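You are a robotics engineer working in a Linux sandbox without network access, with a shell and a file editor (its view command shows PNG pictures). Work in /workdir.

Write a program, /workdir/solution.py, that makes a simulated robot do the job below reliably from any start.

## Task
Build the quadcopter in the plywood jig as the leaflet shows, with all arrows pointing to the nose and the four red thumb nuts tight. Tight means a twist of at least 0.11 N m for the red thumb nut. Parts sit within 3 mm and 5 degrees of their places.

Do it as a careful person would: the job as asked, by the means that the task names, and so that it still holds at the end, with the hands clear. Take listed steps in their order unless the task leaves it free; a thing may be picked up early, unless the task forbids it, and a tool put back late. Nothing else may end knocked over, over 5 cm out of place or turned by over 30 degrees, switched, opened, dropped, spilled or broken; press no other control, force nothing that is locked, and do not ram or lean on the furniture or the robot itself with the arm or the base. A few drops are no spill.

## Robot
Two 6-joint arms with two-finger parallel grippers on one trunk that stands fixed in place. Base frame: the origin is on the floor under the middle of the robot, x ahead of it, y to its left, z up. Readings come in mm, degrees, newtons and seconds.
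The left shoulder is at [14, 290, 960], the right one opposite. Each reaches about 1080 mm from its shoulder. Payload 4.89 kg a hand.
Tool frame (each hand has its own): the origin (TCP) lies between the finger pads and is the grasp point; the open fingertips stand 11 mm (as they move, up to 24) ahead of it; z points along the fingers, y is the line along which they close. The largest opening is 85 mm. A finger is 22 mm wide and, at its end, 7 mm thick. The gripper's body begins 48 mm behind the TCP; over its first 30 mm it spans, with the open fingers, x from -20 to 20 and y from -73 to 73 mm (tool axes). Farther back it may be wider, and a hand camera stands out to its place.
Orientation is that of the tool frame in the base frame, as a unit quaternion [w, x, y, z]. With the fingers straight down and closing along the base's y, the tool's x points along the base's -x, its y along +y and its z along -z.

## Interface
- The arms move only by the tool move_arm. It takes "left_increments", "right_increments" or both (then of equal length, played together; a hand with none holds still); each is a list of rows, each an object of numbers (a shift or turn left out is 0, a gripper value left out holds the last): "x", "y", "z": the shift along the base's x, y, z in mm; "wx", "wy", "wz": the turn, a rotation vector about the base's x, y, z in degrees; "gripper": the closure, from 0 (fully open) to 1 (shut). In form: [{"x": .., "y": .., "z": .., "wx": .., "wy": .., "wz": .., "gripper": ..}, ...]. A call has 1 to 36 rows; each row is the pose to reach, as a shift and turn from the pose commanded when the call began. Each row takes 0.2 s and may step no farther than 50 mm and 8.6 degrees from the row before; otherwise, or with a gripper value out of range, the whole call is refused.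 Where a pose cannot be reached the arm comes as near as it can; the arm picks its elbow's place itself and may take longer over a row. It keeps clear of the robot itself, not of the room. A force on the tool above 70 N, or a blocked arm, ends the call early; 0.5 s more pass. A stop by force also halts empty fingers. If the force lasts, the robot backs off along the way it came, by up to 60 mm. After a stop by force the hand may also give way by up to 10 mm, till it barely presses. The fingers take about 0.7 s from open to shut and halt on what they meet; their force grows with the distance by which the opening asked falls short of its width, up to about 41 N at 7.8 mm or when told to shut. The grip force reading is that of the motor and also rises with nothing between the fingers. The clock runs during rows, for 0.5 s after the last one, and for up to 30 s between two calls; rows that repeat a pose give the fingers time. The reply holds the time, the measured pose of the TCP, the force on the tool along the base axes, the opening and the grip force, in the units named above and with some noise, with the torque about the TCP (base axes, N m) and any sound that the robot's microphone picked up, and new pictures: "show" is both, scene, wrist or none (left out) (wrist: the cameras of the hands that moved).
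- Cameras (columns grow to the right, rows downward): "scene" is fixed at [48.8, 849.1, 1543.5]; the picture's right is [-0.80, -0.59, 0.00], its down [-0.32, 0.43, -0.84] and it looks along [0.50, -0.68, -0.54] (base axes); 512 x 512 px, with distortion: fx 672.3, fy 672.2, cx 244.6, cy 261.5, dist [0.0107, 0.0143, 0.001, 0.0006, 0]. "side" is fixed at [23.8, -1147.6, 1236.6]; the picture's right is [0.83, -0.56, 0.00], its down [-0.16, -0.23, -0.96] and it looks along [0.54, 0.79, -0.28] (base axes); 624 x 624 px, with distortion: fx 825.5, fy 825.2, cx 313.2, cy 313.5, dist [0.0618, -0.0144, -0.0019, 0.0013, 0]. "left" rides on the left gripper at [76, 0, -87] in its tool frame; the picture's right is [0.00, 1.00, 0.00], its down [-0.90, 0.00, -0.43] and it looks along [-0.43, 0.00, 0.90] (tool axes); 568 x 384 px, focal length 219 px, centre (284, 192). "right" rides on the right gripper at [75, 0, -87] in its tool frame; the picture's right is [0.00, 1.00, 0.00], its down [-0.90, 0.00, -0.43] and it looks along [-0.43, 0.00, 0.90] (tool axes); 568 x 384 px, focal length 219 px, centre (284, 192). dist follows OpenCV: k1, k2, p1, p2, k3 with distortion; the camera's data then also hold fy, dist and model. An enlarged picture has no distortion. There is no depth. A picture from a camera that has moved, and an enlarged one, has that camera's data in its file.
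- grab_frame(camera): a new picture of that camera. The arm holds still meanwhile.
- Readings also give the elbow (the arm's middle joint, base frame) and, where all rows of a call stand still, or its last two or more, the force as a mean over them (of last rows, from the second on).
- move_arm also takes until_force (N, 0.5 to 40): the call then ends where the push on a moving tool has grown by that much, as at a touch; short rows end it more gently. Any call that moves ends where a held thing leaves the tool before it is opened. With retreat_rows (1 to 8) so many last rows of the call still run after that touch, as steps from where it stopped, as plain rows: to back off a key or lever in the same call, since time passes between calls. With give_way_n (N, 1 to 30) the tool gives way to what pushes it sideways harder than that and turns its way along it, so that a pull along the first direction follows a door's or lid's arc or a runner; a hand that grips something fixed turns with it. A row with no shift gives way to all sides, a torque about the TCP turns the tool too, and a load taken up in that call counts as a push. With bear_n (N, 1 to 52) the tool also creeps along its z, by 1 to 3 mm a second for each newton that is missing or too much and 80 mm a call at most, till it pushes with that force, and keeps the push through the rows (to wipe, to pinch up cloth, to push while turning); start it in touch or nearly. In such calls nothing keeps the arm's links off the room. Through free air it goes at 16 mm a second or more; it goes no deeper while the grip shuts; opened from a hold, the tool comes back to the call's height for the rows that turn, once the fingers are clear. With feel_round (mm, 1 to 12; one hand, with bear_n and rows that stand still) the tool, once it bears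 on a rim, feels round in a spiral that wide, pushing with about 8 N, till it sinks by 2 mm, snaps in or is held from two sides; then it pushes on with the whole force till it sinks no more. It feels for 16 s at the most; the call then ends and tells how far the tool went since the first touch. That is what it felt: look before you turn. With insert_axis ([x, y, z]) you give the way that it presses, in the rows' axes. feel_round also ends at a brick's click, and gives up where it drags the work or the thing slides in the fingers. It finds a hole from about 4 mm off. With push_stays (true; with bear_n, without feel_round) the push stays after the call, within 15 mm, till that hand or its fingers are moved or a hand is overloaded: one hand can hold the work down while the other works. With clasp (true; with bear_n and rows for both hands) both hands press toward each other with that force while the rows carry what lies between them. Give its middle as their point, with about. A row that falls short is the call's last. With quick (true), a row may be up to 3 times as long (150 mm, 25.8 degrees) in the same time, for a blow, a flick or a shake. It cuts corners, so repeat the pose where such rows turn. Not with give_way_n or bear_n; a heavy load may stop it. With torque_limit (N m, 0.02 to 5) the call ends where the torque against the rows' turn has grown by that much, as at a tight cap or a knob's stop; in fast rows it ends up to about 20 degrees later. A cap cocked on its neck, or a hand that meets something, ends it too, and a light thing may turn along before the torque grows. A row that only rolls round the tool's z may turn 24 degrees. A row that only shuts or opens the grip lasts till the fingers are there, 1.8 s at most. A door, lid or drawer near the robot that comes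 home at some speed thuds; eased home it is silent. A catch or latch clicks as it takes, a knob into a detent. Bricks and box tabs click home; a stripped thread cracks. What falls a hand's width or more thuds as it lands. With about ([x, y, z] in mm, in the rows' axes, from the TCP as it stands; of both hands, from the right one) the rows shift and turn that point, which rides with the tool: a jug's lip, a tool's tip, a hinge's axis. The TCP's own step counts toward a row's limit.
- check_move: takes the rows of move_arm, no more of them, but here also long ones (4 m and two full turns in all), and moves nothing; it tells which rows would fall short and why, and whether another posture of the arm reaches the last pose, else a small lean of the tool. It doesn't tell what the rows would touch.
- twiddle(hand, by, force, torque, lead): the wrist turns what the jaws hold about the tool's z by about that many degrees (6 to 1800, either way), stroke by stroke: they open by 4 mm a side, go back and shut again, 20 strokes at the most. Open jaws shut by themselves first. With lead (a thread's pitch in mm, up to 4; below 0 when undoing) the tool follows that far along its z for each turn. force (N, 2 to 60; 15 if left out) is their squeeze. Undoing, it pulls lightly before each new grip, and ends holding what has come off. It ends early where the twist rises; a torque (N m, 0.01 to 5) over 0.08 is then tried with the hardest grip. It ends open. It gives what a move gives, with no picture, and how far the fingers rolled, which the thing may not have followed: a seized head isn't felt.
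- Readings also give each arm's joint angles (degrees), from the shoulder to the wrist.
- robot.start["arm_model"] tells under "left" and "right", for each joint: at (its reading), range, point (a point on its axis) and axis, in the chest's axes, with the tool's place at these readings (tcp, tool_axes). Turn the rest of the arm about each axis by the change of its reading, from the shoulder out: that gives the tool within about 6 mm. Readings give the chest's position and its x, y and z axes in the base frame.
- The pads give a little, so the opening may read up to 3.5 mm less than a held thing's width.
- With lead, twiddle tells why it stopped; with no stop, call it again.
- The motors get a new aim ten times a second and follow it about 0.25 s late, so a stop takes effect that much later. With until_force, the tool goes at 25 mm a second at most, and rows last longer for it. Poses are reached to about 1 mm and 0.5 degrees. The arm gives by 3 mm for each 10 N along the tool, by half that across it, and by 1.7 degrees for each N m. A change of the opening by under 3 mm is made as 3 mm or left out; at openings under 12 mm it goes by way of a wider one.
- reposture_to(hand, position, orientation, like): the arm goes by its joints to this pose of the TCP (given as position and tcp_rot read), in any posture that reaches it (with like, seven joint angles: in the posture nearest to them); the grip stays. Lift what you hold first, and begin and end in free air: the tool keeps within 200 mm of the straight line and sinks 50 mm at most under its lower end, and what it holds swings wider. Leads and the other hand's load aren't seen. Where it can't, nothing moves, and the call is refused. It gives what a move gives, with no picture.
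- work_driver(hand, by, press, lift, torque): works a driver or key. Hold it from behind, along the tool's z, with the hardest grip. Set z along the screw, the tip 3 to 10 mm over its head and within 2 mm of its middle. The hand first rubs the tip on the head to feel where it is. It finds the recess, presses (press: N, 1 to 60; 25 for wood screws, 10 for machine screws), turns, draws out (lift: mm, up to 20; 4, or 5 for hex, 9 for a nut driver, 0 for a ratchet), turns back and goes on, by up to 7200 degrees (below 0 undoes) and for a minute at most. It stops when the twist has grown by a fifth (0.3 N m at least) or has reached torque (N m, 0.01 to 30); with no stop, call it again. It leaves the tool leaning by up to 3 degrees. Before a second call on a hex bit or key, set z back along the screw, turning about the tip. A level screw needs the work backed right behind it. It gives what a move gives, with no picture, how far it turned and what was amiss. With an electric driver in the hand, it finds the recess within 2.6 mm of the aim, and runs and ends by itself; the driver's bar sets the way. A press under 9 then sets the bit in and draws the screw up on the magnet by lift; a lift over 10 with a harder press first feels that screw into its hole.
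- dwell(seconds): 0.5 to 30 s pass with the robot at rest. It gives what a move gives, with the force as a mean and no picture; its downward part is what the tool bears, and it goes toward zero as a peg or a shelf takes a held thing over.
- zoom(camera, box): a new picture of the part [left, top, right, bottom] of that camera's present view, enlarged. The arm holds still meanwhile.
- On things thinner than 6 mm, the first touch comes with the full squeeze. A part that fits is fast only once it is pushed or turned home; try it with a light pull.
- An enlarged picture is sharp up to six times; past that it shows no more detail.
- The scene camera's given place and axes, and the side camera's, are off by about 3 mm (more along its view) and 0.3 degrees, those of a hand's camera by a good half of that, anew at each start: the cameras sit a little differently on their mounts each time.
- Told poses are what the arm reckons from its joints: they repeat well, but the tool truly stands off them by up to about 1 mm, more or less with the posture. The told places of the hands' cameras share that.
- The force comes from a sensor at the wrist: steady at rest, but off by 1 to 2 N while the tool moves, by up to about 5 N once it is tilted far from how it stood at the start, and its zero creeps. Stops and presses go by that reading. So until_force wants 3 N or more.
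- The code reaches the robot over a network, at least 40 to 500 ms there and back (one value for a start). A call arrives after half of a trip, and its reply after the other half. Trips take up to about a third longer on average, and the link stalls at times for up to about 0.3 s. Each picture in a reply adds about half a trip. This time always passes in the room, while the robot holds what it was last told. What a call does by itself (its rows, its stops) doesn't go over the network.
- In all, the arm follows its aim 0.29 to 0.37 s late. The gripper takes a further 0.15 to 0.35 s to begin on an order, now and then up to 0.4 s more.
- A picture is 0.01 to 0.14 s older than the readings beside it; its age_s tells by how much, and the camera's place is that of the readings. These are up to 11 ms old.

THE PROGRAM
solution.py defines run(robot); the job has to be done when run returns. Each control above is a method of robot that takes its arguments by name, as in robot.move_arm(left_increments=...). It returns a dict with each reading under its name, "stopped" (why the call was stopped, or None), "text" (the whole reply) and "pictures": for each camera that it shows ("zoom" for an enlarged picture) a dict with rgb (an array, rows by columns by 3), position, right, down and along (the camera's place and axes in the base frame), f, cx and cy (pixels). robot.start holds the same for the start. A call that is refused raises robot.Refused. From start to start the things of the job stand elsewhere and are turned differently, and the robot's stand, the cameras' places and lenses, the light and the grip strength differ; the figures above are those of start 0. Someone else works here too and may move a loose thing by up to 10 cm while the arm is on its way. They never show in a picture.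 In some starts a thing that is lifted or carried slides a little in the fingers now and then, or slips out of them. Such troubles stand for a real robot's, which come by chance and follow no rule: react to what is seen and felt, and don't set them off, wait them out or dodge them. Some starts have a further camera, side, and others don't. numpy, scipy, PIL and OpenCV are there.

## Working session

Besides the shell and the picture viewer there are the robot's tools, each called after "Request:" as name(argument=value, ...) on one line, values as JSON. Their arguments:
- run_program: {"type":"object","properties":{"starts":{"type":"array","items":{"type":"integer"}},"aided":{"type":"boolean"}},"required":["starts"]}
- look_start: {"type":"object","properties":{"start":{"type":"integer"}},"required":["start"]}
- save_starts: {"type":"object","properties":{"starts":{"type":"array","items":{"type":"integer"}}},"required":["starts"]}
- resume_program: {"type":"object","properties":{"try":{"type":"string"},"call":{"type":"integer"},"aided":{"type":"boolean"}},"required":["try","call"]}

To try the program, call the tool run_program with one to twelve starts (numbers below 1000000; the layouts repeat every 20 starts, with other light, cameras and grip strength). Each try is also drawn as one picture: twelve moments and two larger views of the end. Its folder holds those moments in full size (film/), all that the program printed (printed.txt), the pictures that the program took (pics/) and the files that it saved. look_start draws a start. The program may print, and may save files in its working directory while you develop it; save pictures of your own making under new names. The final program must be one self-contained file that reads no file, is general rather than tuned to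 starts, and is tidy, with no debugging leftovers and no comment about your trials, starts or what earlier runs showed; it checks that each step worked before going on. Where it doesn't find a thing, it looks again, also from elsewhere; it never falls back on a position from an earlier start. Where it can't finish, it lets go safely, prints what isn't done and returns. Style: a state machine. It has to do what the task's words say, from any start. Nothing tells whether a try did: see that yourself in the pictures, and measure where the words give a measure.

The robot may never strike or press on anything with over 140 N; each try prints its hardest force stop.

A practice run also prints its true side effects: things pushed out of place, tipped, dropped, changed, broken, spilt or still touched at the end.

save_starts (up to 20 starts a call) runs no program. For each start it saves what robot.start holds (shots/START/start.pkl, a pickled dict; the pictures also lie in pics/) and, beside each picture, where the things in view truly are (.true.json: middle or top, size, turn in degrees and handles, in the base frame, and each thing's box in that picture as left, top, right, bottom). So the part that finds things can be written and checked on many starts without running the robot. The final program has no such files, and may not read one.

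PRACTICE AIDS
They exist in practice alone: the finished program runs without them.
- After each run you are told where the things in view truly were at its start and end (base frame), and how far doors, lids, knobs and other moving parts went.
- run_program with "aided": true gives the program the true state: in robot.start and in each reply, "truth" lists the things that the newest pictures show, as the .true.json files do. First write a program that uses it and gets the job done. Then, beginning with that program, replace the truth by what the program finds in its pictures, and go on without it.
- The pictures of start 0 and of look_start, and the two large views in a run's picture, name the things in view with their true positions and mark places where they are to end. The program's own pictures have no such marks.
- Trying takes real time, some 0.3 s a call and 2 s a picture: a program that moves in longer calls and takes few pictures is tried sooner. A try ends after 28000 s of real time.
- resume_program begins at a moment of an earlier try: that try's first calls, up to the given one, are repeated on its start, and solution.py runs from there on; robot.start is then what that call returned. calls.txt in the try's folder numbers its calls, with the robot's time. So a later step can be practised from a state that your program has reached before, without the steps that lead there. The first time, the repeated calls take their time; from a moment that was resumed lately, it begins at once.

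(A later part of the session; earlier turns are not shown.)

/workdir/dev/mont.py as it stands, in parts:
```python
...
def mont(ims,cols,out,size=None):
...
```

```bash
cd /workdir; cat dev/geo.py; cat dev/mont.py; cat dev/t4.py; cat dev/t5.py; cat truth_list.py; cat dev/mk.sh
```

```text
"""offline measuring helpers"""
import pickle,numpy as np,sys,cv2
sys.path.insert(0,'/workdir/dev')
from xlib import *
from mont import mont
from scipy.optimize import least_squares
M0=np.array([[0,1,0],[-0.9029,0,-0.4299],[-0.4299,0,0.9029]]); M0/=np.linalg.norm(M0,axis=1)[:,None]
C0=np.array([75,0,-87.2])
class V:
    def __init__(s,l,cal=np.zeros(6),src='cam'):
        p=l['pic']; s.rgb=p['rgb']; s.f=p['f'];s.cx=p['cx'];s.cy=p['cy']
        M=np.array([p['right'],p['down'],p['along']]); u,_,vt=np.linalg.svd(M); s.Mt=u@vt
        s.R=s.Mt.T@M0
        s.ct=np.array(p['position']) if src=='cam' else np.array(l['pos'])+s.R@C0
        s.tcp=s.ct-s.R@C0
        s.set(cal)
        s.img=cv2.GaussianBlur(s.rgb.astype(np.float32),(0,0),0.8)
    def set(s,cal):
        s.c=s.ct+s.R@cal[:3]
        s.M=s.Mt@s.R@Rot.from_rotvec(cal[3:6],degrees=True).as_matrix().T@s.R.T
        return s
    def proj(s,P):
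        q=(np.asarray(P,float)-s.c)@s.M.T
        return np.stack([s.cx-.5+s.f*q[...,0]/q[...,2],s.cy-.5+s.f*q[...,1]/q[...,2]],-1)
    def ray(s,uv):
        uv=np.asarray(uv,float)
        d=np.stack([(uv[...,0]+.5-s.cx)/s.f,(uv[...,1]+.5-s.cy)/s.f,np.ones(uv.shape[:-1])],-1)@s.M
        return d/np.linalg.norm(d,axis=-1,keepdims=True)
    def back(s,uv,z):
        d=s.ray(uv); return s.c+d*((z-s.c[2])/d[...,2])[...,None]
def tri(vs,uvs):
    A=np.zeros((3,3));b=np.zeros(3)
    for v,uv in zip(vs,uvs):
        d=v.ray(uv);P=np.eye(3)-np.outer(d,d);A+=P;b+=P@v.c
    p=np.linalg.solve(A,b)
    return p,[np.linalg.norm(np.cross(p-v.c,v.ray(uv))) for v,uv in zip(vs,uvs)]
def rect(v,o,R,z,xr,yr,k,grid=10,ax=(0,1)):
    xs=np.arange(xr[0],xr[1],1/k);ys=np.arange(yr[1],yr[0],-1/k)
    Xg,Yg=np.meshgrid(xs,ys); Pl=np.full(Xg.shape+(3,),float(z)); Pl[...,ax[0]]=Xg; Pl[...,ax[1]]=Yg
    uv=v.proj(Pl@R.T+o).astype(np.float32)
    im=cv2.remap(v.rgb,uv[...,0],uv[...,1],cv2.INTER_CUBIC)
    im=(255*(im/255.)**0.6).astype(np.uint8)
    ov=im.copy()
    if grid:
        for x in range(int(np.ceil(xr[0]/grid)*grid),int(xr[1])+1,grid):
            u=int(round((x-xr[0])*k)); cv2.line(ov,(u,0),(u,im.shape[0]),(0,255,255),1); cv2.putText(im,str(x),(u+2,12),0,.4,(255,0,255),1);cv2.putText(ov,str(x),(u+2,12),0,.4,(255,0,255),1)
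        for y in range(int(np.ceil(yr[0]/grid)*grid),int(yr[1])+1,grid):
            u=int(round((yr[1]-y)*k)); cv2.line(ov,(0,u),(im.shape[1],u),(0,255,255),1); cv2.putText(im,str(y),(2,u-2),0,.4,(255,0,255),1);cv2.putText(ov,str(y),(2,u-2),0,.4,(255,0,255),1)
    return cv2.addWeighted(im,.65,ov,.35,0)
def edges(v,P,T,r,w=None):
    """find edge along normal; w colour weight (signed, toward the left normal) or None"""
    uv=v.proj(P); t=v.proj(P+0.05*T)-uv; t/=np.linalg.norm(t,axis=1)[:,None]
    n=np.c_[t[:,1],-t[:,0]]
    s=np.arange(-r-1,r+1.01,.5)
    q=(uv[:,None]+s[None,:,None]*n[:,None]).astype(np.float32)
    pr=cv2.remap(v.img,q[...,0],q[...,1],cv2.INTER_LINEAR)
    g=pr[:,2:]-pr[:,:-2]
    g=np.linalg.norm(g,axis=2) if w is None else (g*np.broadcast_to(w,(len(P),3))[:,None]).sum(2)
    s=s[1:-1]
    k=np.argmax(g[:,1:-1],1)+1;i=np.arange(len(P))
    a,b,c=g[i,k-1],g[i,k],g[i,k+1]
    off=s[k]+.25*(a-c)/np.minimum(a-2*b+c,-1e-6)
    H,W=v.rgb.shape[:2]
    ok=(b>=a)&(b>=c)&(uv[:,0]>r+2)&(uv[:,0]<W-r-3)&(uv[:,1]>r+2)&(uv[:,1]<H-r-3)
    return uv+off[:,None]*n,n,b*ok
def circ(c,r,n=36):
    a=np.arange(n)*2*np.pi/n
    return np.c_[c[0]+r*np.cos(a),c[1]+r*np.sin(a),np.full(n,c[2])],np.c_[-np.sin(a),np.cos(a),np.zeros(n)]
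import sys,pickle,numpy as np
from PIL import Image
def mont(ims,cols,out,size=None):
    if size: 
        ims=[np.array(Image.fromarray(i).resize((int(i.shape[1]*size/i.shape[0]),size),Image.LANCZOS)) for i in ims]
    H=max(i.shape[0] for i in ims);W=max(i.shape[1] for i in ims)
    rows=(len(ims)+cols-1)//cols
    M=np.zeros((rows*H,cols*W,3),np.uint8)
    for k,i in enumerate(ims):
        if i.ndim==2: i=np.dstack([i]*3)
        M[k//cols*H:k//cols*H+i.shape[0],k%cols*W:k%cols*W+i.shape[1]]=i
    Image.fromarray(M).save(out)
if __name__=='__main__':
    L=pickle.load(open(sys.argv[1],'rb'))
    names=sys.argv[2].split(',')
    ims=[l['pic']['rgb'] for l in L if l['name'] in names]
    print([i.shape for i in ims])
    mont(ims,int(sys.argv[3]),sys.argv[4])
from geo import *
L=pickle.load(open('runs/007_start2/log.pkl','rb'))
def model(g):
    out=[]
    for sx in(1,-1):
        for sy in (1,-1):
            w=np.array([.6,-.5,-.7]) if sx>0 else np.array([-1,-.3,.6])
            P,T=circ([sx*g[0],sy*g[0],0],g[1]); out.append((P,T,w))
            P,T=circ([sx*g[0],sy*g[0],0],g[2]); out.append((P,T,-w))
    return np.vstack([o[0] for o in out]),np.vstack([o[1] for o in out]),np.vstack([np.tile(o[2],(len(o[0]),1)) for o in out])
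cal={}
for h in('left','right'):
  LL=[l for l in L if l['name']=='he' and l['hand']==h]
  vs=[V(l) for l in LL]
  x=np.r_[785,130,752,180, np.zeros(6), 106.07,20.7,18]
  def world(x):
    P,T,w=model(x[10:20]);R=Rz(x[3]);return P@R.T+x[:3],T@R.T,w
  for r in (4,3,2,1,1,.7):
    P,T,w=world(x);obs=[]
    for v in vs:
        v.set(x[4:10]); k=v.f/np.linalg.norm(v.c-x[:3])
        q,n,b=edges(v,P,T,max(2,round(r*k)),w); ok=b>12
        obs.append((q,n,ok))
    def res(x,sep=False):
        P,T,w=world(x);o=[]
        for v,(q,n,ok) in zip(vs,obs):
            v.set(x[4:10]); k=v.f/np.linalg.norm(v.c-x[:3])
            o.append(((v.proj(P)-q)*n).sum(1)[ok]/k)
        return o if sep else np.r_[np.concatenate(o),x[4:10]*[.1,.1,.1,1,1,1],(x[2]-752)*1,(x[10]-106.07)*100]
    x=least_squares(res,x,loss='soft_l1',f_scale=.1).x
  print(h,np.round(x,3).tolist());print([(len(o),round(float(np.median(abs(o))),2)) for o in res(x,True)])
  cal[h]=x[4:10]
pickle.dump(cal,open('dev/cal2.pkl','wb'))
from geo import *
L=pickle.load(open('runs/007_start2/log.pkl','rb'));cal=pickle.load(open('dev/cal2.pkl','rb'))
def get(n): return [V(l,cal[l['hand']]) for l in L if l['name'].startswith(n)]
def comb(ims):
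    o=ims[0].copy()
    for i in ims[1:]:
        m=o.sum(2)<0
    return o
def rect2(vs,o,R,z,xr,yr,k,grid=10,ax=(0,1)):
    best=None
    for v in vs:
        im=rect(v,o,R,z,xr,yr,k,grid,ax)
        xs=np.arange(xr[0],xr[1],1/k);ys=np.arange(yr[1],yr[0],-1/k)
        Xg,Yg=np.meshgrid(xs,ys); Pl=np.full(Xg.shape+(3,),float(z)); Pl[...,ax[0]]=Xg; Pl[...,ax[1]]=Yg
        uv=v.proj(Pl@R.T+o); d=np.maximum(abs(uv[...,0]-284)/284,abs(uv[...,1]-192)/192)
        if best is None: best=d;out=im
        else: m=d<best; out[m]=im[m]; best=np.minimum(best,d)
    return out
if __name__=='__main__':
    vs=get('plate')
    o=np.array([777,27,752.]);R=Rz(52)
    mont([rect2(vs[0:3],o,R,3,(-85,85),(-45,45),10,5),rect2(vs[6:9],o,R,3,(-85,85),(-45,45),10,5)],1,'v/a.png')
import json,glob,pickle,sys
def truth(s):
    T={}
    for f in glob.glob(f'shots/{s}/pics/*.true.json'):
        for t in json.load(open(f))['things']:
            T[(t['name'],tuple(t['centre']))]=t
    return [T[k] for k in sorted(T)]
if __name__=='__main__':
  for s in range(20):
    st=pickle.load(open(f'shots/{s}/start.pkl','rb'))
    print('== start',s,st['left_position'],st['right_position'],list(st['pictures']), st['pictures']['left']['f'], st['pictures']['right']['f'])
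    for t in truth(s):
        print('   ',t['name'][:14].ljust(14),[int(c) for c in t['centre']],int(t['yaw']),t['tilt'],t['foot_top_z'], {k:v for k,v in t.items() if k not in('name','centre','size','yaw','tilt','foot_top_z','box')} or '')
#!/bin/bash
cat /workdir/dev/xlib.py "$1" > /workdir/solution.py
```

View /workdir/start0/pics/000_scene.png

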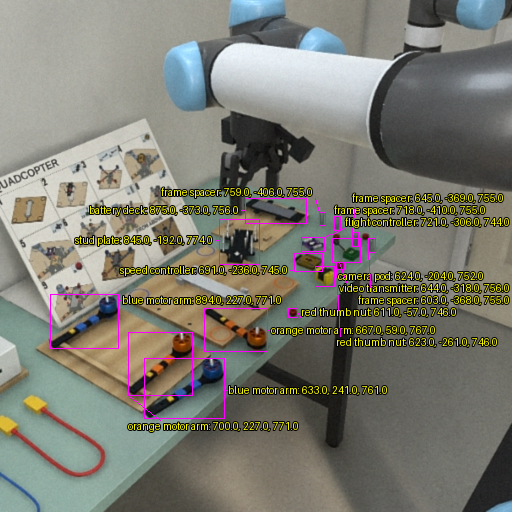

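```bash
cd /workdir; cat > dev/t9.py <<'E'
from geo import *
s=sys.argv[1]
L=pickle.load(open(f'runs/008_start{s}/log.pkl','rb'))
print([(l['name'],l['hand'][0]) for l in L])
mont([l['pic']['rgb'] for l in L if l['name']=='survey'],4,'v/a.png',size=300)
mont([l['pic']['rgb'] for l in L if l['name'] in('grip','touch','first')],3,'v/b.png')
E
python dev/t9.py 0
```

```text
[('first', 'l'), ('survey', 'l'), ('survey', 'l'), ('survey', 'l'), ('survey', 'l'), ('survey', 'l'), ('survey', 'l'), ('survey', 'l'), ('survey', 'l'), ('grip', 'l'), ('grip', 'l'), ('he', 'l'), ('he', 'l'), ('he', 'l'), ('he', 'l'), ('he', 'l'), ('he', 'l'), ('he', 'l'), ('he', 'l'), ('he', 'l'), ('he', 'l'), ('he', 'l'), ('he', 'l'), ('he', 'l'), ('he', 'l'), ('he', 'l'), ('he', 'l'), ('touch', 'l'), ('survey', 'r'), ('survey', 'r'), ('survey', 'r'), ('survey', 'r'), ('survey', 'r'), ('survey', 'r'), ('grip', 'r'), ('grip', 'r'), ('he', 'r'), ('he', 'r'), ('he', 'r'), ('he', 'r'), ('he', 'r'), ('he', 'r'), ('he', 'r'), ('he', 'r'), ('he', 'r'), ('he', 'r'), ('he', 'r'), ('he', 'r'), ('he', 'r'), ('he', 'r'), ('he', 'r'), ('he', 'r'), ('touch', 'r')]
```

View /workdir/v/a.png

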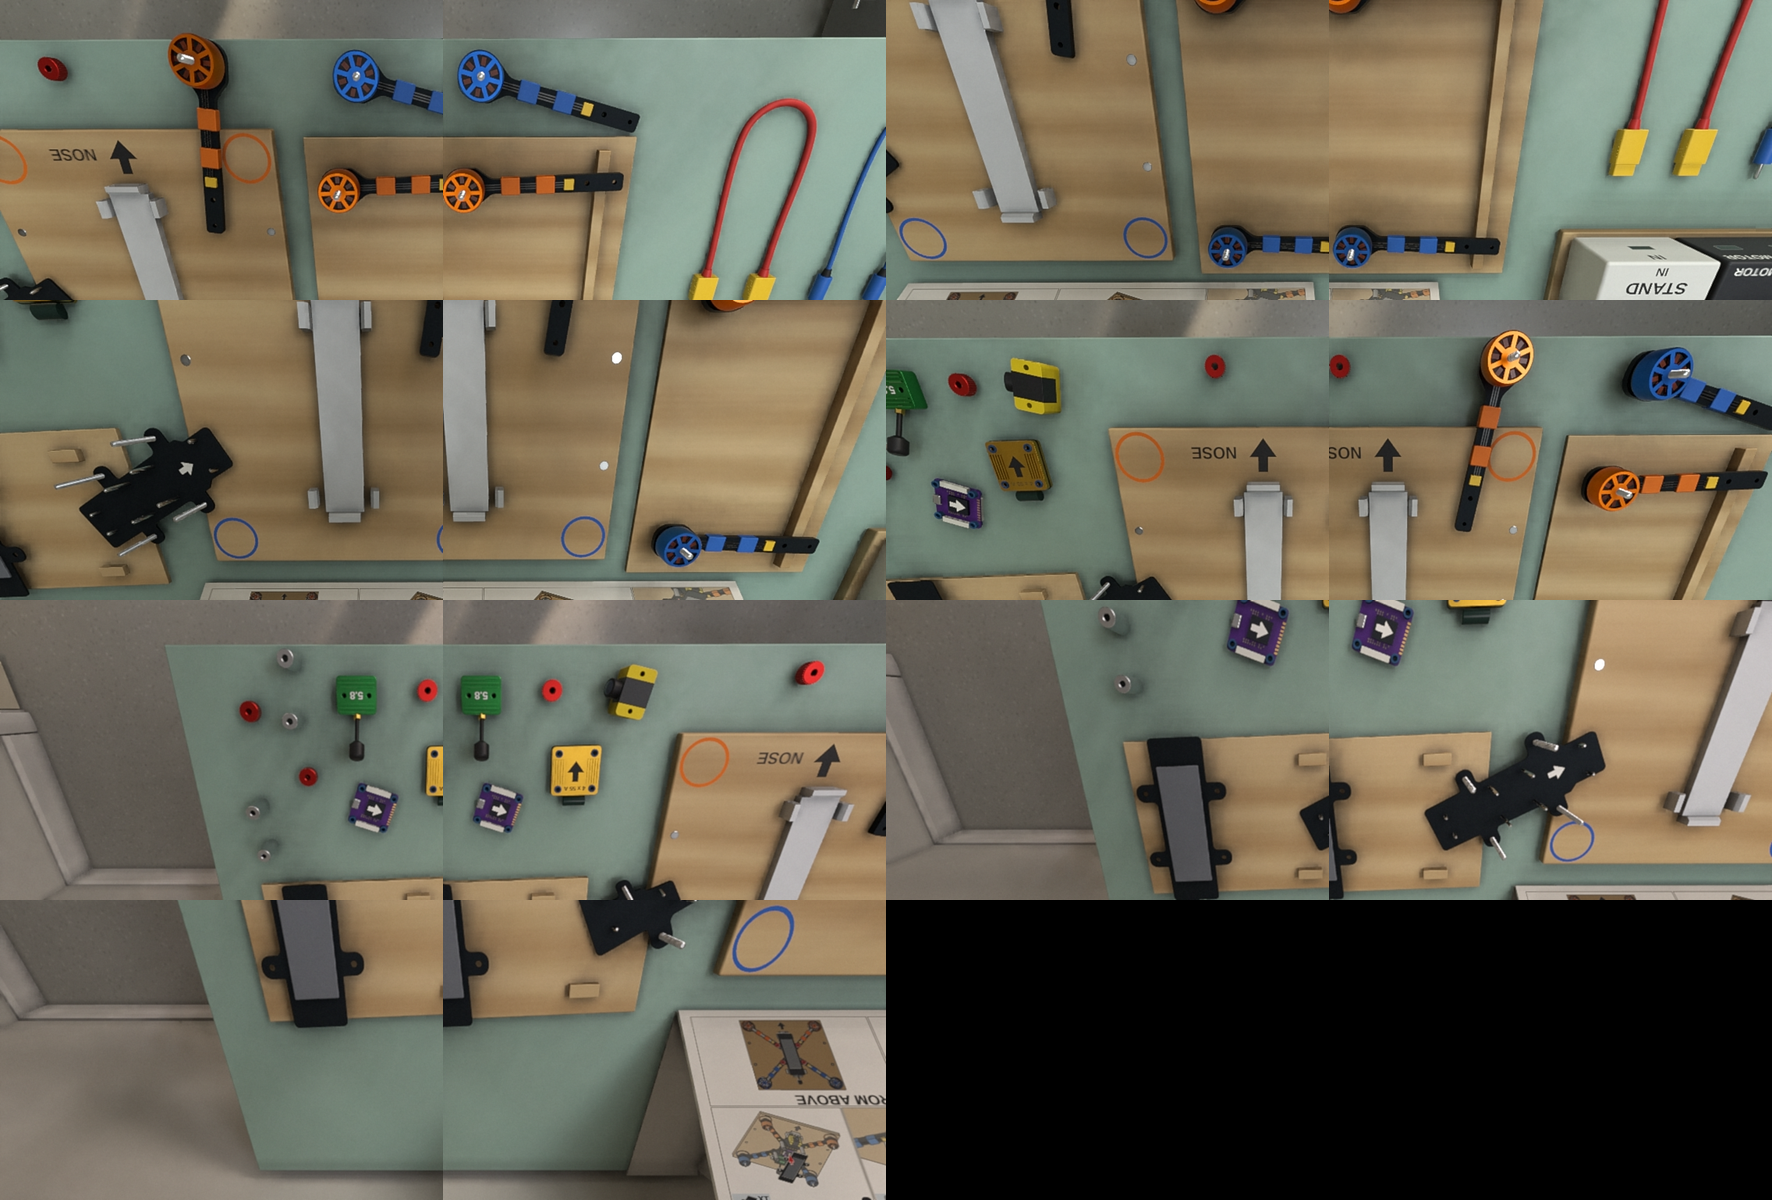

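View /workdir/v/b.png

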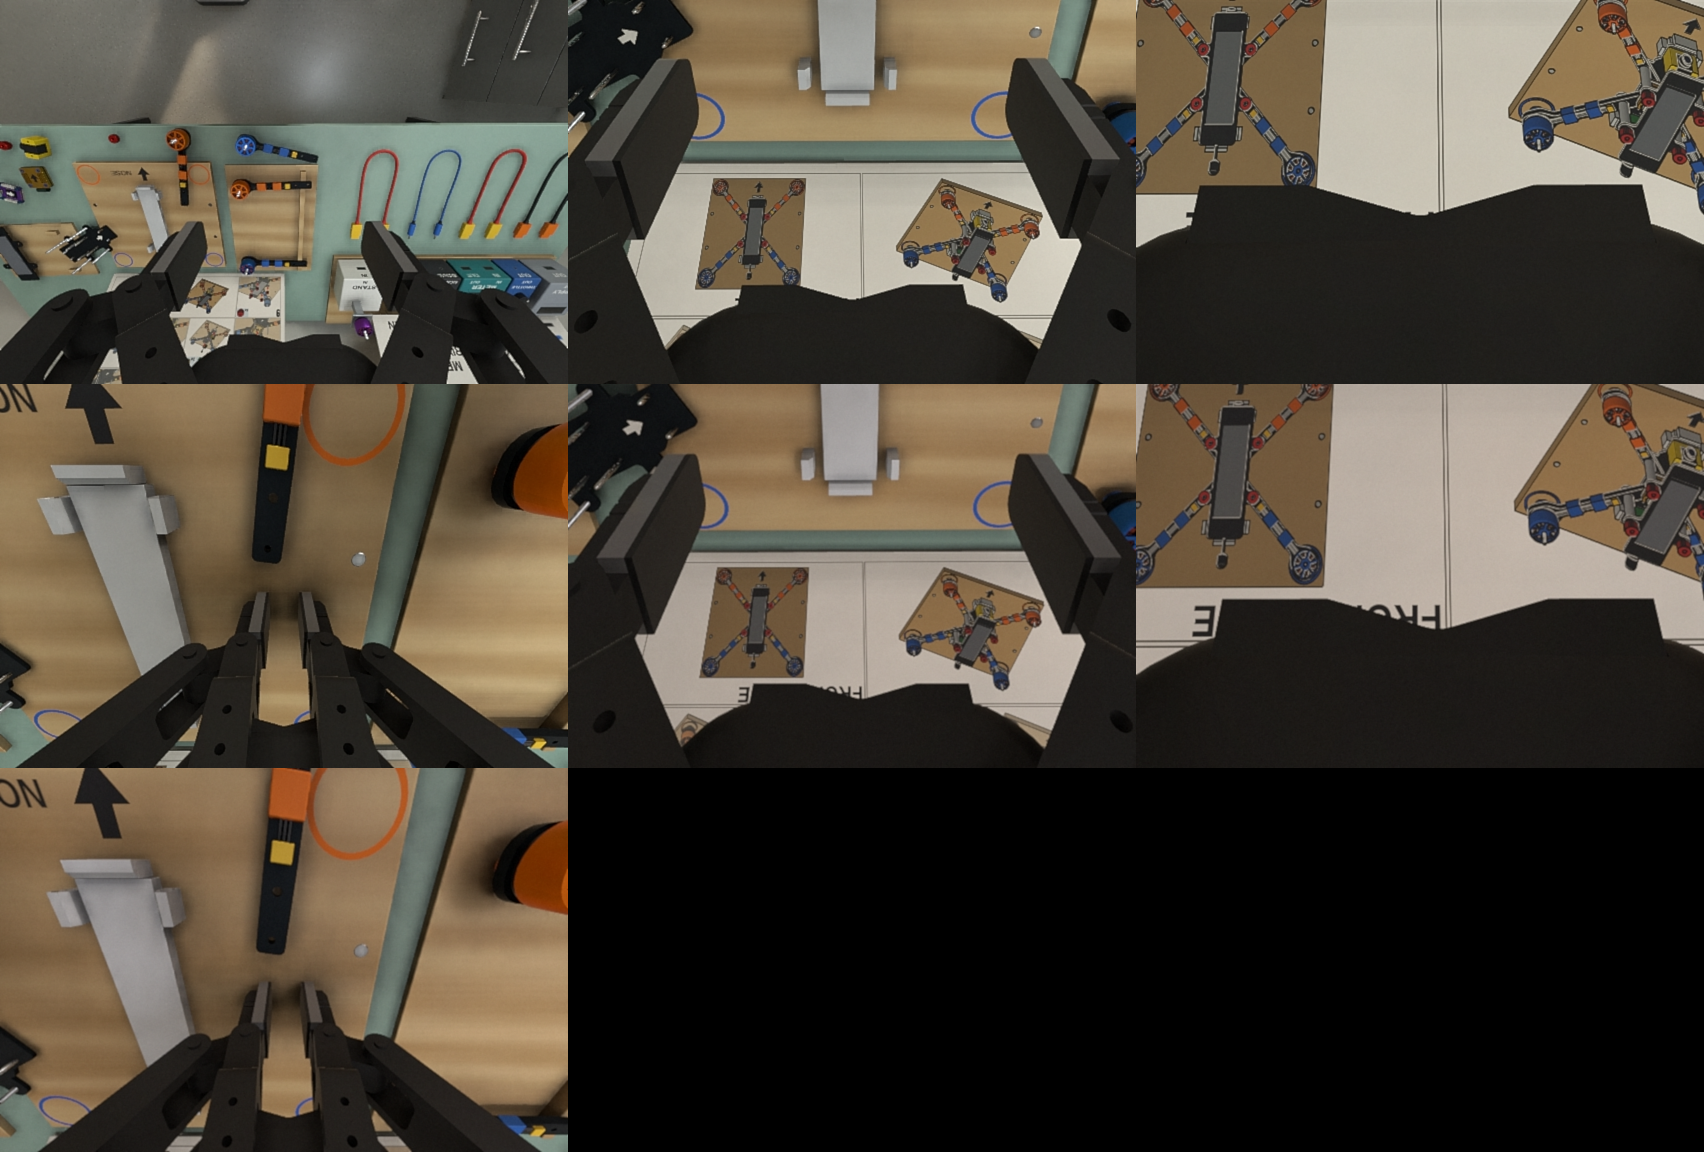

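Request:
run_program(starts=[7,9,10,11,12,13,14,15,18,19])

```text
start 7: the program ran to its end; ended at 24 s after 31 calls; force stops 0; side effects: none; picture: runs/009_start7/film.png
truly, at the start (base frame, mm): stud plate middle [884.0, 67.0, 776.0], turned -92.0 degrees; orange motor arm middle [736.0, 388.0, 771.0], turned -87.0 degrees; orange motor arm middle [865.0, 391.0, 771.0], turned -90.0 degrees; blue motor arm middle [801.0, 389.0, 771.0], turned -88.0 degrees; blue motor arm middle [931.0, 392.0, 771.0], turned -91.0 degrees; battery deck middle [913.0, -203.0, 756.0], turned -90.0 degrees; speed controller middle [712.0, -204.0, 745.0], turned 98.0 degrees; flight controller middle [682.0, -269.0, 744.0], turned 1.0 degrees; camera pod middle [662.0, 51.0, 752.0], turned -64.0 degrees; video transmitter middle [800.0, -282.0, 756.0], turned -90.0 degrees; frame spacer middle [781.0, -52.0, 755.0], turned 62.0 degrees; frame spacer middle [806.0, -133.0, 755.0], turned 119.0 degrees; frame spacer middle [897.0, -276.0, 755.0], turned 1.0 degrees; frame spacer middle [682.0, -47.0, 755.0], turned -152.0 degrees; red thumb nut middle [693.0, -11.0, 746.0], turned 134.0 degrees; red thumb nut middle [711.0, -137.0, 746.0], turned 164.0 degrees
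truly, at the end (base frame, mm): stud plate middle [884.0, 67.0, 776.0], turned -92.0 degrees; orange motor arm middle [736.0, 388.0, 771.0], turned -87.0 degrees; orange motor arm middle [865.0, 391.0, 771.0], turned -90.0 degrees; blue motor arm middle [801.0, 389.0, 771.0], turned -88.0 degrees; blue motor arm middle [931.0, 392.0, 771.0], turned -91.0 degrees; battery deck middle [913.0, -203.0, 756.0], turned -90.0 degrees; speed controller middle [712.0, -204.0, 745.0], turned 98.0 degrees; flight controller middle [682.0, -269.0, 744.0], turned 1.0 degrees; camera pod middle [662.0, 51.0, 752.0], turned -64.0 degrees; video transmitter middle [800.0, -282.0, 756.0], turned -90.0 degrees; frame spacer middle [781.0, -52.0, 755.0], turned 62.0 degrees; frame spacer middle [806.0, -133.0, 755.0], turned 119.0 degrees; frame spacer middle [897.0, -276.0, 755.0], turned 1.0 degrees; frame spacer middle [682.0, -47.0, 755.0], turned -152.0 degrees; red thumb nut middle [693.0, -11.0, 746.0], turned 134.0 degrees; red thumb nut middle [711.0, -137.0, 746.0], turned 164.0 degrees
!! left [903.5 130.  973. ] [-1.8 10.  -0.9] None
!! right [1003.44 -170.    995.51] [-89.94  17.1  -20.91] None

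start 9: the program ran to its end; ended at 37 s after 31 calls; force stops 0; side effects: none; picture: runs/009_start9/film.png
truly, at the start (base frame, mm): stud plate middle [800.0, -92.0, 778.0], turned -152.0 degrees; orange motor arm middle [633.0, 335.0, 761.0], turned -75.0 degrees; orange motor arm middle [844.0, 301.0, 767.0], turned -90.0 degrees; blue motor arm middle [755.0, 352.0, 771.0], turned 83.0 degrees; blue motor arm middle [894.0, 327.0, 771.0], turned -92.0 degrees; battery deck middle [863.0, -253.0, 756.0], turned -90.0 degrees; speed controller middle [674.0, -95.0, 745.0], turned -112.0 degrees; flight controller middle [1026.0, -116.0, 745.0], turned 141.0 degrees; camera pod middle [681.0, -188.0, 752.0], turned 151.0 degrees; video transmitter middle [649.0, -328.0, 756.0], turned -141.0 degrees; frame spacer middle [697.0, -240.0, 755.0], turned -31.0 degrees; frame spacer middle [618.0, -33.0, 755.0], turned -143.0 degrees; frame spacer middle [1043.0, -189.0, 755.0], turned -57.0 degrees; frame spacer middle [636.0, -191.0, 755.0], turned 167.0 degrees; red thumb nut middle [633.0, 177.0, 746.0], turned -89.0 degrees; red thumb nut middle [618.0, 94.0, 746.0], turned -86.0 degrees
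truly, at the end (base frame, mm): stud plate middle [800.0, -92.0, 778.0], turned -152.0 degrees; orange motor arm middle [633.0, 335.0, 761.0], turned -75.0 degrees; orange motor arm middle [844.0, 301.0, 767.0], turned -90.0 degrees; blue motor arm middle [755.0, 352.0, 771.0], turned 83.0 degrees; blue motor arm middle [894.0, 327.0, 771.0], turned -92.0 degrees; battery deck middle [863.0, -253.0, 756.0], turned -90.0 degrees; speed controller middle [674.0, -95.0, 745.0], turned -112.0 degrees; flight controller middle [1026.0, -116.0, 745.0], turned 141.0 degrees; camera pod middle [681.0, -188.0, 752.0], turned 151.0 degrees; video transmitter middle [649.0, -328.0, 756.0], turned -141.0 degrees; frame spacer middle [697.0, -240.0, 755.0], turned -31.0 degrees; frame spacer middle [618.0, -33.0, 755.0], turned -143.0 degrees; frame spacer middle [1043.0, -189.0, 755.0], turned -57.0 degrees; frame spacer middle [636.0, -191.0, 755.0], turned 167.0 degrees; red thumb nut middle [633.0, 177.0, 746.0], turned -89.0 degrees; red thumb nut middle [618.0, 94.0, 746.0], turned -86.0 degrees

start 10: the program ran to its end; ended at 25 s after 31 calls; force stops 0; side effects: none; picture: runs/009_start10/film.png
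truly, at the start (base frame, mm): stud plate middle [745.0, -20.0, 776.0], turned -31.0 degrees; orange motor arm middle [676.0, 257.0, 769.0], turned 86.0 degrees; orange motor arm middle [829.0, 327.0, 771.0], turned -91.0 degrees; blue motor arm middle [616.0, 305.0, 761.0], turned -92.0 degrees; blue motor arm middle [894.0, 327.0, 771.0], turned -92.0 degrees; battery deck middle [887.0, -253.0, 756.0], turned -89.0 degrees; speed controller middle [710.0, -134.0, 745.0], turned 144.0 degrees; flight controller middle [616.0, -135.0, 745.0], turned -62.0 degrees; camera pod middle [749.0, -225.0, 752.0], turned -68.0 degrees; video transmitter middle [725.0, -301.0, 756.0], turned -74.0 degrees; frame spacer middle [807.0, -341.0, 755.0], turned 64.0 degrees; frame spacer middle [618.0, 101.0, 755.0], turned 145.0 degrees; frame spacer middle [784.0, -293.0, 755.0], turned 121.0 degrees; frame spacer middle [627.0, -31.0, 755.0], turned -71.0 degrees; red thumb nut middle [661.0, -256.0, 746.0], turned 130.0 degrees; red thumb nut middle [651.0, -337.0, 746.0], turned -115.0 degrees
truly, at the end (base frame, mm): stud plate middle [745.0, -20.0, 776.0], turned -31.0 degrees; orange motor arm middle [676.0, 257.0, 769.0], turned 86.0 degrees; orange motor arm middle [829.0, 327.0, 771.0], turned -91.0 degrees; blue motor arm middle [616.0, 305.0, 761.0], turned -92.0 degrees; blue motor arm middle [894.0, 327.0, 771.0], turned -92.0 degrees; battery deck middle [887.0, -253.0, 756.0], turned -89.0 degrees; speed controller middle [710.0, -134.0, 745.0], turned 144.0 degrees; flight controller middle [616.0, -135.0, 745.0], turned -62.0 degrees; camera pod middle [749.0, -225.0, 752.0], turned -68.0 degrees; video transmitter middle [725.0, -301.0, 756.0], turned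 -74.0 degrees; frame spacer middle [807.0, -341.0, 755.0], turned 64.0 degrees; frame spacer middle [618.0, 101.0, 755.0], turned 145.0 degrees; frame spacer middle [784.0, -293.0, 755.0], turned 121.0 degrees; frame spacer middle [627.0, -31.0, 755.0], turned -71.0 degrees; red thumb nut middle [661.0, -256.0, 746.0], turned 130.0 degrees; red thumb nut middle [651.0, -337.0, 746.0], turned -115.0 degrees

start 11: the program ran to its end; ended at 29 s after 31 calls; force stops 0; side effects: none; picture: runs/009_start11/film.png
truly, at the start (base frame, mm): stud plate middle [789.0, -29.0, 778.0], turned -111.0 degrees; orange motor arm middle [700.0, 327.0, 769.0], turned 82.0 degrees; orange motor arm middle [829.0, 377.0, 771.0], turned -91.0 degrees; blue motor arm middle [625.0, 412.0, 761.0], turned -94.0 degrees; blue motor arm middle [894.0, 377.0, 771.0], turned -92.0 degrees; battery deck middle [867.0, -202.0, 756.0], turned -90.0 degrees; speed controller middle [737.0, -67.0, 745.0], turned -91.0 degrees; flight controller middle [988.0, -160.0, 745.0], turned 92.0 degrees; camera pod middle [711.0, -140.0, 752.0], turned -151.0 degrees; video transmitter middle [624.0, -200.0, 756.0], turned 76.0 degrees; frame spacer middle [622.0, 111.0, 755.0], turned 26.0 degrees; frame spacer middle [678.0, -53.0, 755.0], turned 71.0 degrees; frame spacer middle [625.0, 77.0, 755.0], turned -125.0 degrees; frame spacer middle [636.0, -21.0, 755.0], turned -99.0 degrees; red thumb nut middle [622.0, 228.0, 746.0], turned 64.0 degrees; red thumb nut middle [733.0, -214.0, 746.0], turned -71.0 degrees
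truly, at the end (base frame, mm): stud plate middle [789.0, -29.0, 778.0], turned -111.0 degrees; orange motor arm middle [700.0, 327.0, 769.0], turned 82.0 degrees; orange motor arm middle [829.0, 377.0, 771.0], turned -91.0 degrees; blue motor arm middle [625.0, 412.0, 761.0], turned -94.0 degrees; blue motor arm middle [894.0, 377.0, 771.0], turned -92.0 degrees; battery deck middle [867.0, -202.0, 756.0], turned -90.0 degrees; speed controller middle [737.0, -67.0, 745.0], turned -91.0 degrees; flight controller middle [988.0, -160.0, 745.0], turned 92.0 degrees; camera pod middle [711.0, -140.0, 752.0], turned -151.0 degrees; video transmitter middle [624.0, -200.0, 756.0], turned 76.0 degrees; frame spacer middle [622.0, 111.0, 755.0], turned 26.0 degrees; frame spacer middle [678.0, -53.0, 755.0], turned 71.0 degrees; frame spacer middle [625.0, 77.0, 755.0], turned -125.0 degrees; frame spacer middle [636.0, -21.0, 755.0], turned -99.0 degrees; red thumb nut middle [622.0, 228.0, 746.0], turned 64.0 degrees; red thumb nut middle [733.0, -214.0, 746.0], turned -71.0 degrees

start 12: the program ran to its end; ended at 30 s after 31 calls; force stops 0; side effects: none; picture: runs/009_start12/film.png
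truly, at the start (base frame, mm): stud plate middle [913.0, -237.0, 778.0], turned -90.0 degrees; orange motor arm middle [699.0, 101.0, 767.0], turned 101.0 degrees; orange motor arm middle [879.0, 227.0, 771.0], turned -91.0 degrees; blue motor arm middle [718.0, 318.0, 771.0], turned -78.0 degrees; blue motor arm middle [944.0, 227.0, 771.0], turned -92.0 degrees; battery deck middle [913.0, -353.0, 756.0], turned -90.0 degrees; speed controller middle [783.0, -193.0, 745.0], turned -89.0 degrees; flight controller middle [770.0, -369.0, 744.0], turned -44.0 degrees; camera pod middle [691.0, -241.0, 752.0], turned 165.0 degrees; video transmitter middle [813.0, -455.0, 756.0], turned 126.0 degrees; frame spacer middle [889.0, -167.0, 755.0], turned -88.0 degrees; frame spacer middle [655.0, -197.0, 755.0], turned -8.0 degrees; frame spacer middle [677.0, -20.0, 755.0], turned -134.0 degrees; frame spacer middle [674.0, -82.0, 755.0], turned -130.0 degrees; red thumb nut middle [700.0, -391.0, 746.0], turned 82.0 degrees; red thumb nut middle [1098.0, -217.0, 746.0], turned 172.0 degrees
truly, at the end (base frame, mm): stud plate middle [913.0, -237.0, 778.0], turned -90.0 degrees; orange motor arm middle [699.0, 101.0, 767.0], turned 101.0 degrees; orange motor arm middle [879.0, 227.0, 771.0], turned -91.0 degrees; blue motor arm middle [718.0, 318.0, 771.0], turned -78.0 degrees; blue motor arm middle [944.0, 227.0, 771.0], turned -92.0 degrees; battery deck middle [913.0, -353.0, 756.0], turned -90.0 degrees; speed controller middle [783.0, -193.0, 745.0], turned -89.0 degrees; flight controller middle [770.0, -369.0, 744.0], turned -44.0 degrees; camera pod middle [691.0, -241.0, 752.0], turned 165.0 degrees; video transmitter middle [813.0, -455.0, 756.0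], turned 126.0 degrees; frame spacer middle [889.0, -167.0, 755.0], turned -88.0 degrees; frame spacer middle [655.0, -197.0, 755.0], turned -8.0 degrees; frame spacer middle [677.0, -20.0, 755.0], turned -134.0 degrees; frame spacer middle [674.0, -82.0, 755.0], turned -130.0 degrees; red thumb nut middle [700.0, -391.0, 746.0], turned 82.0 degrees; red thumb nut middle [1098.0, -217.0, 746.0], turned 172.0 degrees
!! left [907.5 -16.  973. ] [ -2.2 165.5  -0.7] None
!! right [1007.44 -316.    995.51] [-2.44 -0.3  -0.41] None
!! right [ 772. -296.  910.] [ 2.3  0.6 -0.1] None

start 13: the program ran to its end; ended at 27 s after 31 calls; force stops 0; side effects: none; picture: runs/009_start13/film.png
truly, at the start (base frame, mm): stud plate middle [851.0, 143.0, 776.0], turned 89.0 degrees; orange motor arm middle [648.0, 269.0, 766.0], turned 103.0 degrees; orange motor arm middle [829.0, 327.0, 771.0], turned -91.0 degrees; blue motor arm middle [742.0, 363.0, 771.0], turned -65.0 degrees; blue motor arm middle [896.0, 281.0, 769.0], turned 87.0 degrees; battery deck middle [863.0, -253.0, 756.0], turned -90.0 degrees; speed controller middle [723.0, -139.0, 745.0], turned -45.0 degrees; flight controller middle [1000.0, -135.0, 744.0], turned 174.0 degrees; camera pod middle [752.0, -360.0, 752.0], turned 44.0 degrees; video transmitter middle [723.0, -290.0, 756.0], turned -100.0 degrees; frame spacer middle [843.0, -66.0, 755.0], turned -48.0 degrees; frame spacer middle [618.0, 90.0, 755.0], turned 178.0 degrees; frame spacer middle [630.0, -178.0, 755.0], turned 150.0 degrees; frame spacer middle [627.0, -336.0, 755.0], turned 110.0 degrees; red thumb nut middle [648.0, -73.0, 746.0], turned -20.0 degrees; red thumb nut middle [698.0, -355.0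, 746.0], turned -11.0 degrees
truly, at the end (base frame, mm): stud plate middle [851.0, 143.0, 776.0], turned 89.0 degrees; orange motor arm middle [648.0, 269.0, 766.0], turned 103.0 degrees; orange motor arm middle [829.0, 327.0, 771.0], turned -91.0 degrees; blue motor arm middle [742.0, 363.0, 771.0], turned -65.0 degrees; blue motor arm middle [896.0, 281.0, 769.0], turned 87.0 degrees; battery deck middle [863.0, -253.0, 756.0], turned -90.0 degrees; speed controller middle [723.0, -139.0, 745.0], turned -45.0 degrees; flight controller middle [1000.0, -135.0, 744.0], turned 174.0 degrees; camera pod middle [752.0, -360.0, 752.0], turned 44.0 degrees; video transmitter middle [723.0, -290.0, 756.0], turned -100.0 degrees; frame spacer middle [843.0, -66.0, 755.0], turned -48.0 degrees; frame spacer middle [618.0, 90.0, 755.0], turned 178.0 degrees; frame spacer middle [630.0, -178.0, 755.0], turned 150.0 degrees; frame spacer middle [627.0, -336.0, 755.0], turned 110.0 degrees; red thumb nut middle [648.0, -73.0, 746.0], turned -20.0 degrees; red thumb nut middle [698.0, -355.0, 746.0], turned -11.0 degrees

start 14: the program ran to its end; ended at 26 s after 31 calls; force stops 0; side effects: none; picture: runs/009_start14/film.png
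truly, at the start (base frame, mm): stud plate middle [824.0, -131.0, 778.0], turned -92.0 degrees; orange motor arm middle [633.0, 365.0, 761.0], turned -94.0 degrees; orange motor arm middle [829.0, 327.0, 771.0], turned -91.0 degrees; blue motor arm middle [765.0, 327.0, 771.0], turned -89.0 degrees; blue motor arm middle [894.0, 327.0, 771.0], turned -92.0 degrees; battery deck middle [894.0, -250.0, 756.0], turned -91.0 degrees; speed controller middle [735.0, -98.0, 745.0], turned -107.0 degrees; flight controller middle [635.0, -183.0, 745.0], turned -29.0 degrees; camera pod middle [748.0, -330.0, 752.0], turned -164.0 degrees; video transmitter middle [758.0, -271.0, 756.0], turned -81.0 degrees; frame spacer middle [639.0, -118.0, 755.0], turned -152.0 degrees; frame spacer middle [673.0, -82.0, 755.0], turned 114.0 degrees; frame spacer middle [614.0, -246.0, 755.0], turned -2.0 degrees; frame spacer middle [639.0, -333.0, 755.0], turned 1.0 degrees; red thumb nut middle [620.0, -81.0, 746.0], turned -171.0 degrees; red thumb nut middle [636.0, 116.0, 746.0], turned 99.0 degrees
truly, at the end (base frame, mm): stud plate middle [824.0, -131.0, 778.0], turned -92.0 degrees; orange motor arm middle [633.0, 365.0, 761.0], turned -94.0 degrees; orange motor arm middle [829.0, 327.0, 771.0], turned -91.0 degrees; blue motor arm middle [765.0, 327.0, 771.0], turned -89.0 degrees; blue motor arm middle [894.0, 327.0, 771.0], turned -92.0 degrees; battery deck middle [894.0, -250.0, 756.0], turned -91.0 degrees; speed controller middle [735.0, -98.0, 745.0], turned -107.0 degrees; flight controller middle [635.0, -183.0, 745.0], turned -29.0 degrees; camera pod middle [748.0, -330.0, 752.0], turned -164.0 degrees; video transmitter middle [758.0, -271.0, 756.0],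 turned -81.0 degrees; frame spacer middle [639.0, -118.0, 755.0], turned -152.0 degrees; frame spacer middle [673.0, -82.0, 755.0], turned 114.0 degrees; frame spacer middle [614.0, -246.0, 755.0], turned -2.0 degrees; frame spacer middle [639.0, -333.0, 755.0], turned 1.0 degrees; red thumb nut middle [620.0, -81.0, 746.0], turned -171.0 degrees; red thumb nut middle [636.0, 116.0, 746.0], turned 99.0 degrees

start 15: the program ran to its end; ended at 32 s after 31 calls; force stops 1, the hardest at 70 N; side effects: none; picture: runs/009_start15/film.png
truly, at the start (base frame, mm): stud plate middle [649.0, -2.0, 774.0], turned 123.0 degrees; orange motor arm middle [778.0, 438.0, 767.0], turned -122.0 degrees; orange motor arm middle [913.0, 346.0, 771.0], turned -134.0 degrees; blue motor arm middle [869.0, 427.0, 771.0], turned 69.0 degrees; blue motor arm middle [960.0, 302.0, 771.0], turned -135.0 degrees; battery deck middle [537.0, -117.0, 756.0], turned -135.0 degrees; speed controller middle [556.0, 69.0, 745.0], turned -141.0 degrees; flight controller middle [504.0, 30.0, 745.0], turned -135.0 degrees; camera pod middle [454.0, -33.0, 752.0], turned -142.0 degrees; video transmitter middle [390.0, -52.0, 756.0], turned 45.0 degrees; frame spacer middle [511.0, 119.0, 755.0], turned 66.0 degrees; frame spacer middle [517.0, 229.0, 755.0], turned -23.0 degrees; frame spacer middle [705.0, -132.0, 755.0], turned -109.0 degrees; frame spacer middle [346.0, 3.0, 755.0], turned -16.0 degrees; red thumb nut middle [590.0, 255.0, 746.0], turned 60.0 degrees; red thumb nut middle [486.0, 169.0, 746.0], turned -61.0 degrees
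truly, at the end (base frame, mm): stud plate middle [649.0, -2.0, 774.0], turned 123.0 degrees; orange motor arm middle [778.0, 438.0, 767.0], turned -122.0 degrees; orange motor arm middle [913.0, 346.0, 771.0], turned -134.0 degrees; blue motor arm middle [869.0, 427.0, 771.0], turned 69.0 degrees; blue motor arm middle [960.0, 302.0, 771.0], turned -135.0 degrees; battery deck middle [537.0, -117.0, 756.0], turned -135.0 degrees; speed controller middle [556.0, 69.0, 745.0], turned -141.0 degrees; flight controller middle [504.0, 30.0, 745.0], turned -135.0 degrees; camera pod middle [454.0, -33.0, 752.0], turned -142.0 degrees; video transmitter middle [390.0, -52.0, 756.0], turned 45.0 degrees; frame spacer middle [511.0, 119.0, 755.0], turned 66.0 degrees; frame spacer middle [517.0, 229.0, 755.0], turned -23.0 degrees; frame spacer middle [705.0, -132.0, 755.0], turned -109.0 degrees; frame spacer middle [346.0, 3.0, 755.0], turned -16.0 degrees; red thumb nut middle [590.0, 255.0, 746.0], turned 60.0 degrees; red thumb nut middle [486.0, 169.0, 746.0], turned -61.0 degrees
!! right [520, -480, 1050] [-4.8 15.3 -1.5] None
!! left [920.95 281.18 973.  ] [-31.55  29.62   0.9 ] stopped in row 5 (right hand): the force on the tool passed its limit at 70 N (the readings are from after the stop); the commanded pose is now the measured one
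!! left [765.39 125.61 973.  ] [-1.79  5.49 -0.4 ] None
!! right [468.4   26.62 973.  ] [-0.5  -2.22 -1.  ] None

start 18: the program ran to its end; ended at 40 s after 31 calls; force stops 0; side effects: none; picture: runs/009_start18/film.png
truly, at the start (base frame, mm): stud plate middle [752.0, -19.0, 776.0], turned -177.0 degrees; orange motor arm middle [646.0, 280.0, 762.0], turned -71.0 degrees; orange motor arm middle [813.0, 332.0, 771.0], turned -88.0 degrees; blue motor arm middle [748.0, 329.0, 771.0], turned -86.0 degrees; blue motor arm middle [878.0, 335.0, 771.0], turned -89.0 degrees; battery deck middle [874.0, -292.0, 756.0], turned -88.0 degrees; speed controller middle [658.0, -148.0, 745.0], turned -141.0 degrees; flight controller middle [617.0, 126.0, 745.0], turned -154.0 degrees; camera pod middle [741.0, -229.0, 752.0], turned 2.0 degrees; video transmitter middle [743.0, -293.0, 756.0], turned -80.0 degrees; frame spacer middle [730.0, -163.0, 755.0], turned -68.0 degrees; frame spacer middle [631.0, -233.0, 755.0], turned 150.0 degrees; frame spacer middle [663.0, -222.0, 755.0], turned -57.0 degrees; frame spacer middle [648.0, -1.0, 755.0], turned 87.0 degrees; red thumb nut middle [887.0, -84.0, 746.0], turned -60.0 degrees; red thumb nut middle [649.0, -87.0, 746.0], turned 85.0 degrees
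truly, at the end (base frame, mm): stud plate middle [752.0, -19.0, 776.0], turned -177.0 degrees; orange motor arm middle [646.0, 280.0, 762.0], turned -71.0 degrees; orange motor arm middle [813.0, 332.0, 771.0], turned -88.0 degrees; blue motor arm middle [748.0, 329.0, 771.0], turned -86.0 degrees; blue motor arm middle [878.0, 335.0, 771.0], turned -89.0 degrees; battery deck middle [874.0, -292.0, 756.0], turned -88.0 degrees; speed controller middle [658.0, -148.0, 745.0], turned -141.0 degrees; flight controller middle [617.0, 126.0, 745.0], turned -154.0 degrees; camera pod middle [741.0, -229.0, 752.0], turned 2.0 degrees; video transmitter middle [743.0, -293.0, 756.0], turned -80.0 degrees; frame spacer middle [730.0, -163.0, 755.0], turned -68.0 degrees; frame spacer middle [631.0, -233.0, 755.0], turned 150.0 degrees; frame spacer middle [663.0, -222.0, 755.0], turned -57.0 degrees; frame spacer middle [648.0, -1.0, 755.0], turned 87.0 degrees; red thumb nut middle [887.0, -84.0, 746.0], turned -60.0 degrees; red thumb nut middle [649.0, -87.0, 746.0], turned 85.0 degrees

start 19: the program ran to its end; ended at 33 s after 31 calls; force stops 0; side effects: none; picture: runs/009_start19/film.png
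truly, at the start (base frame, mm): stud plate middle [841.0, 12.0, 776.0], turned -108.0 degrees; orange motor arm middle [666.0, 276.0, 761.0], turned -87.0 degrees; orange motor arm middle [879.0, 327.0, 771.0], turned -91.0 degrees; blue motor arm middle [781.0, 400.0, 771.0], turned -43.0 degrees; blue motor arm middle [944.0, 327.0, 771.0], turned -92.0 degrees; battery deck middle [922.0, -263.0, 756.0], turned -87.0 degrees; speed controller middle [743.0, -100.0, 745.0], turned -70.0 degrees; flight controller middle [751.0, -178.0, 745.0], turned -70.0 degrees; camera pod middle [662.0, -25.0, 752.0], turned -136.0 degrees; video transmitter middle [727.0, -292.0, 756.0], turned -128.0 degrees; frame spacer middle [681.0, -108.0, 755.0], turned 112.0 degrees; frame spacer middle [667.0, 124.0, 755.0], turned 30.0 degrees; frame spacer middle [845.0, -343.0, 755.0], turned -117.0 degrees; frame spacer middle [803.0, -229.0, 755.0], turned -153.0 degrees; red thumb nut middle [1036.0, -101.0, 746.0], turned 0.0 degrees; red thumb nut middle [799.0, -275.0, 746.0], turned -117.0 degrees
truly, at the end (base frame, mm): stud plate middle [841.0, 12.0, 776.0], turned -108.0 degrees; orange motor arm middle [666.0, 276.0, 761.0], turned -87.0 degrees; orange motor arm middle [879.0, 327.0, 771.0], turned -91.0 degrees; blue motor arm middle [781.0, 400.0, 771.0], turned -43.0 degrees; blue motor arm middle [944.0, 327.0, 771.0], turned -92.0 degrees; battery deck middle [922.0, -263.0, 756.0], turned -87.0 degrees; speed controller middle [743.0, -100.0, 745.0], turned -70.0 degrees; flight controller middle [751.0, -178.0, 745.0], turned -70.0 degrees; camera pod middle [662.0, -25.0, 752.0], turned -136.0 degrees; video transmitter middle [727.0, -292.0, 756.0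], turned -128.0 degrees; frame spacer middle [681.0, -108.0, 755.0], turned 112.0 degrees; frame spacer middle [667.0, 124.0, 755.0], turned 30.0 degrees; frame spacer middle [845.0, -343.0, 755.0], turned -117.0 degrees; frame spacer middle [803.0, -229.0, 755.0], turned -153.0 degrees; red thumb nut middle [1036.0, -101.0, 746.0], turned 0.0 degrees; red thumb nut middle [799.0, -275.0, 746.0], turned -117.0 degrees
!! left [899.5  88.  973. ] [-1.2 41.3 -0.2] None
!! right [ 999.44 -212.    995.51] [-35.34   6.3   -8.61] None
```

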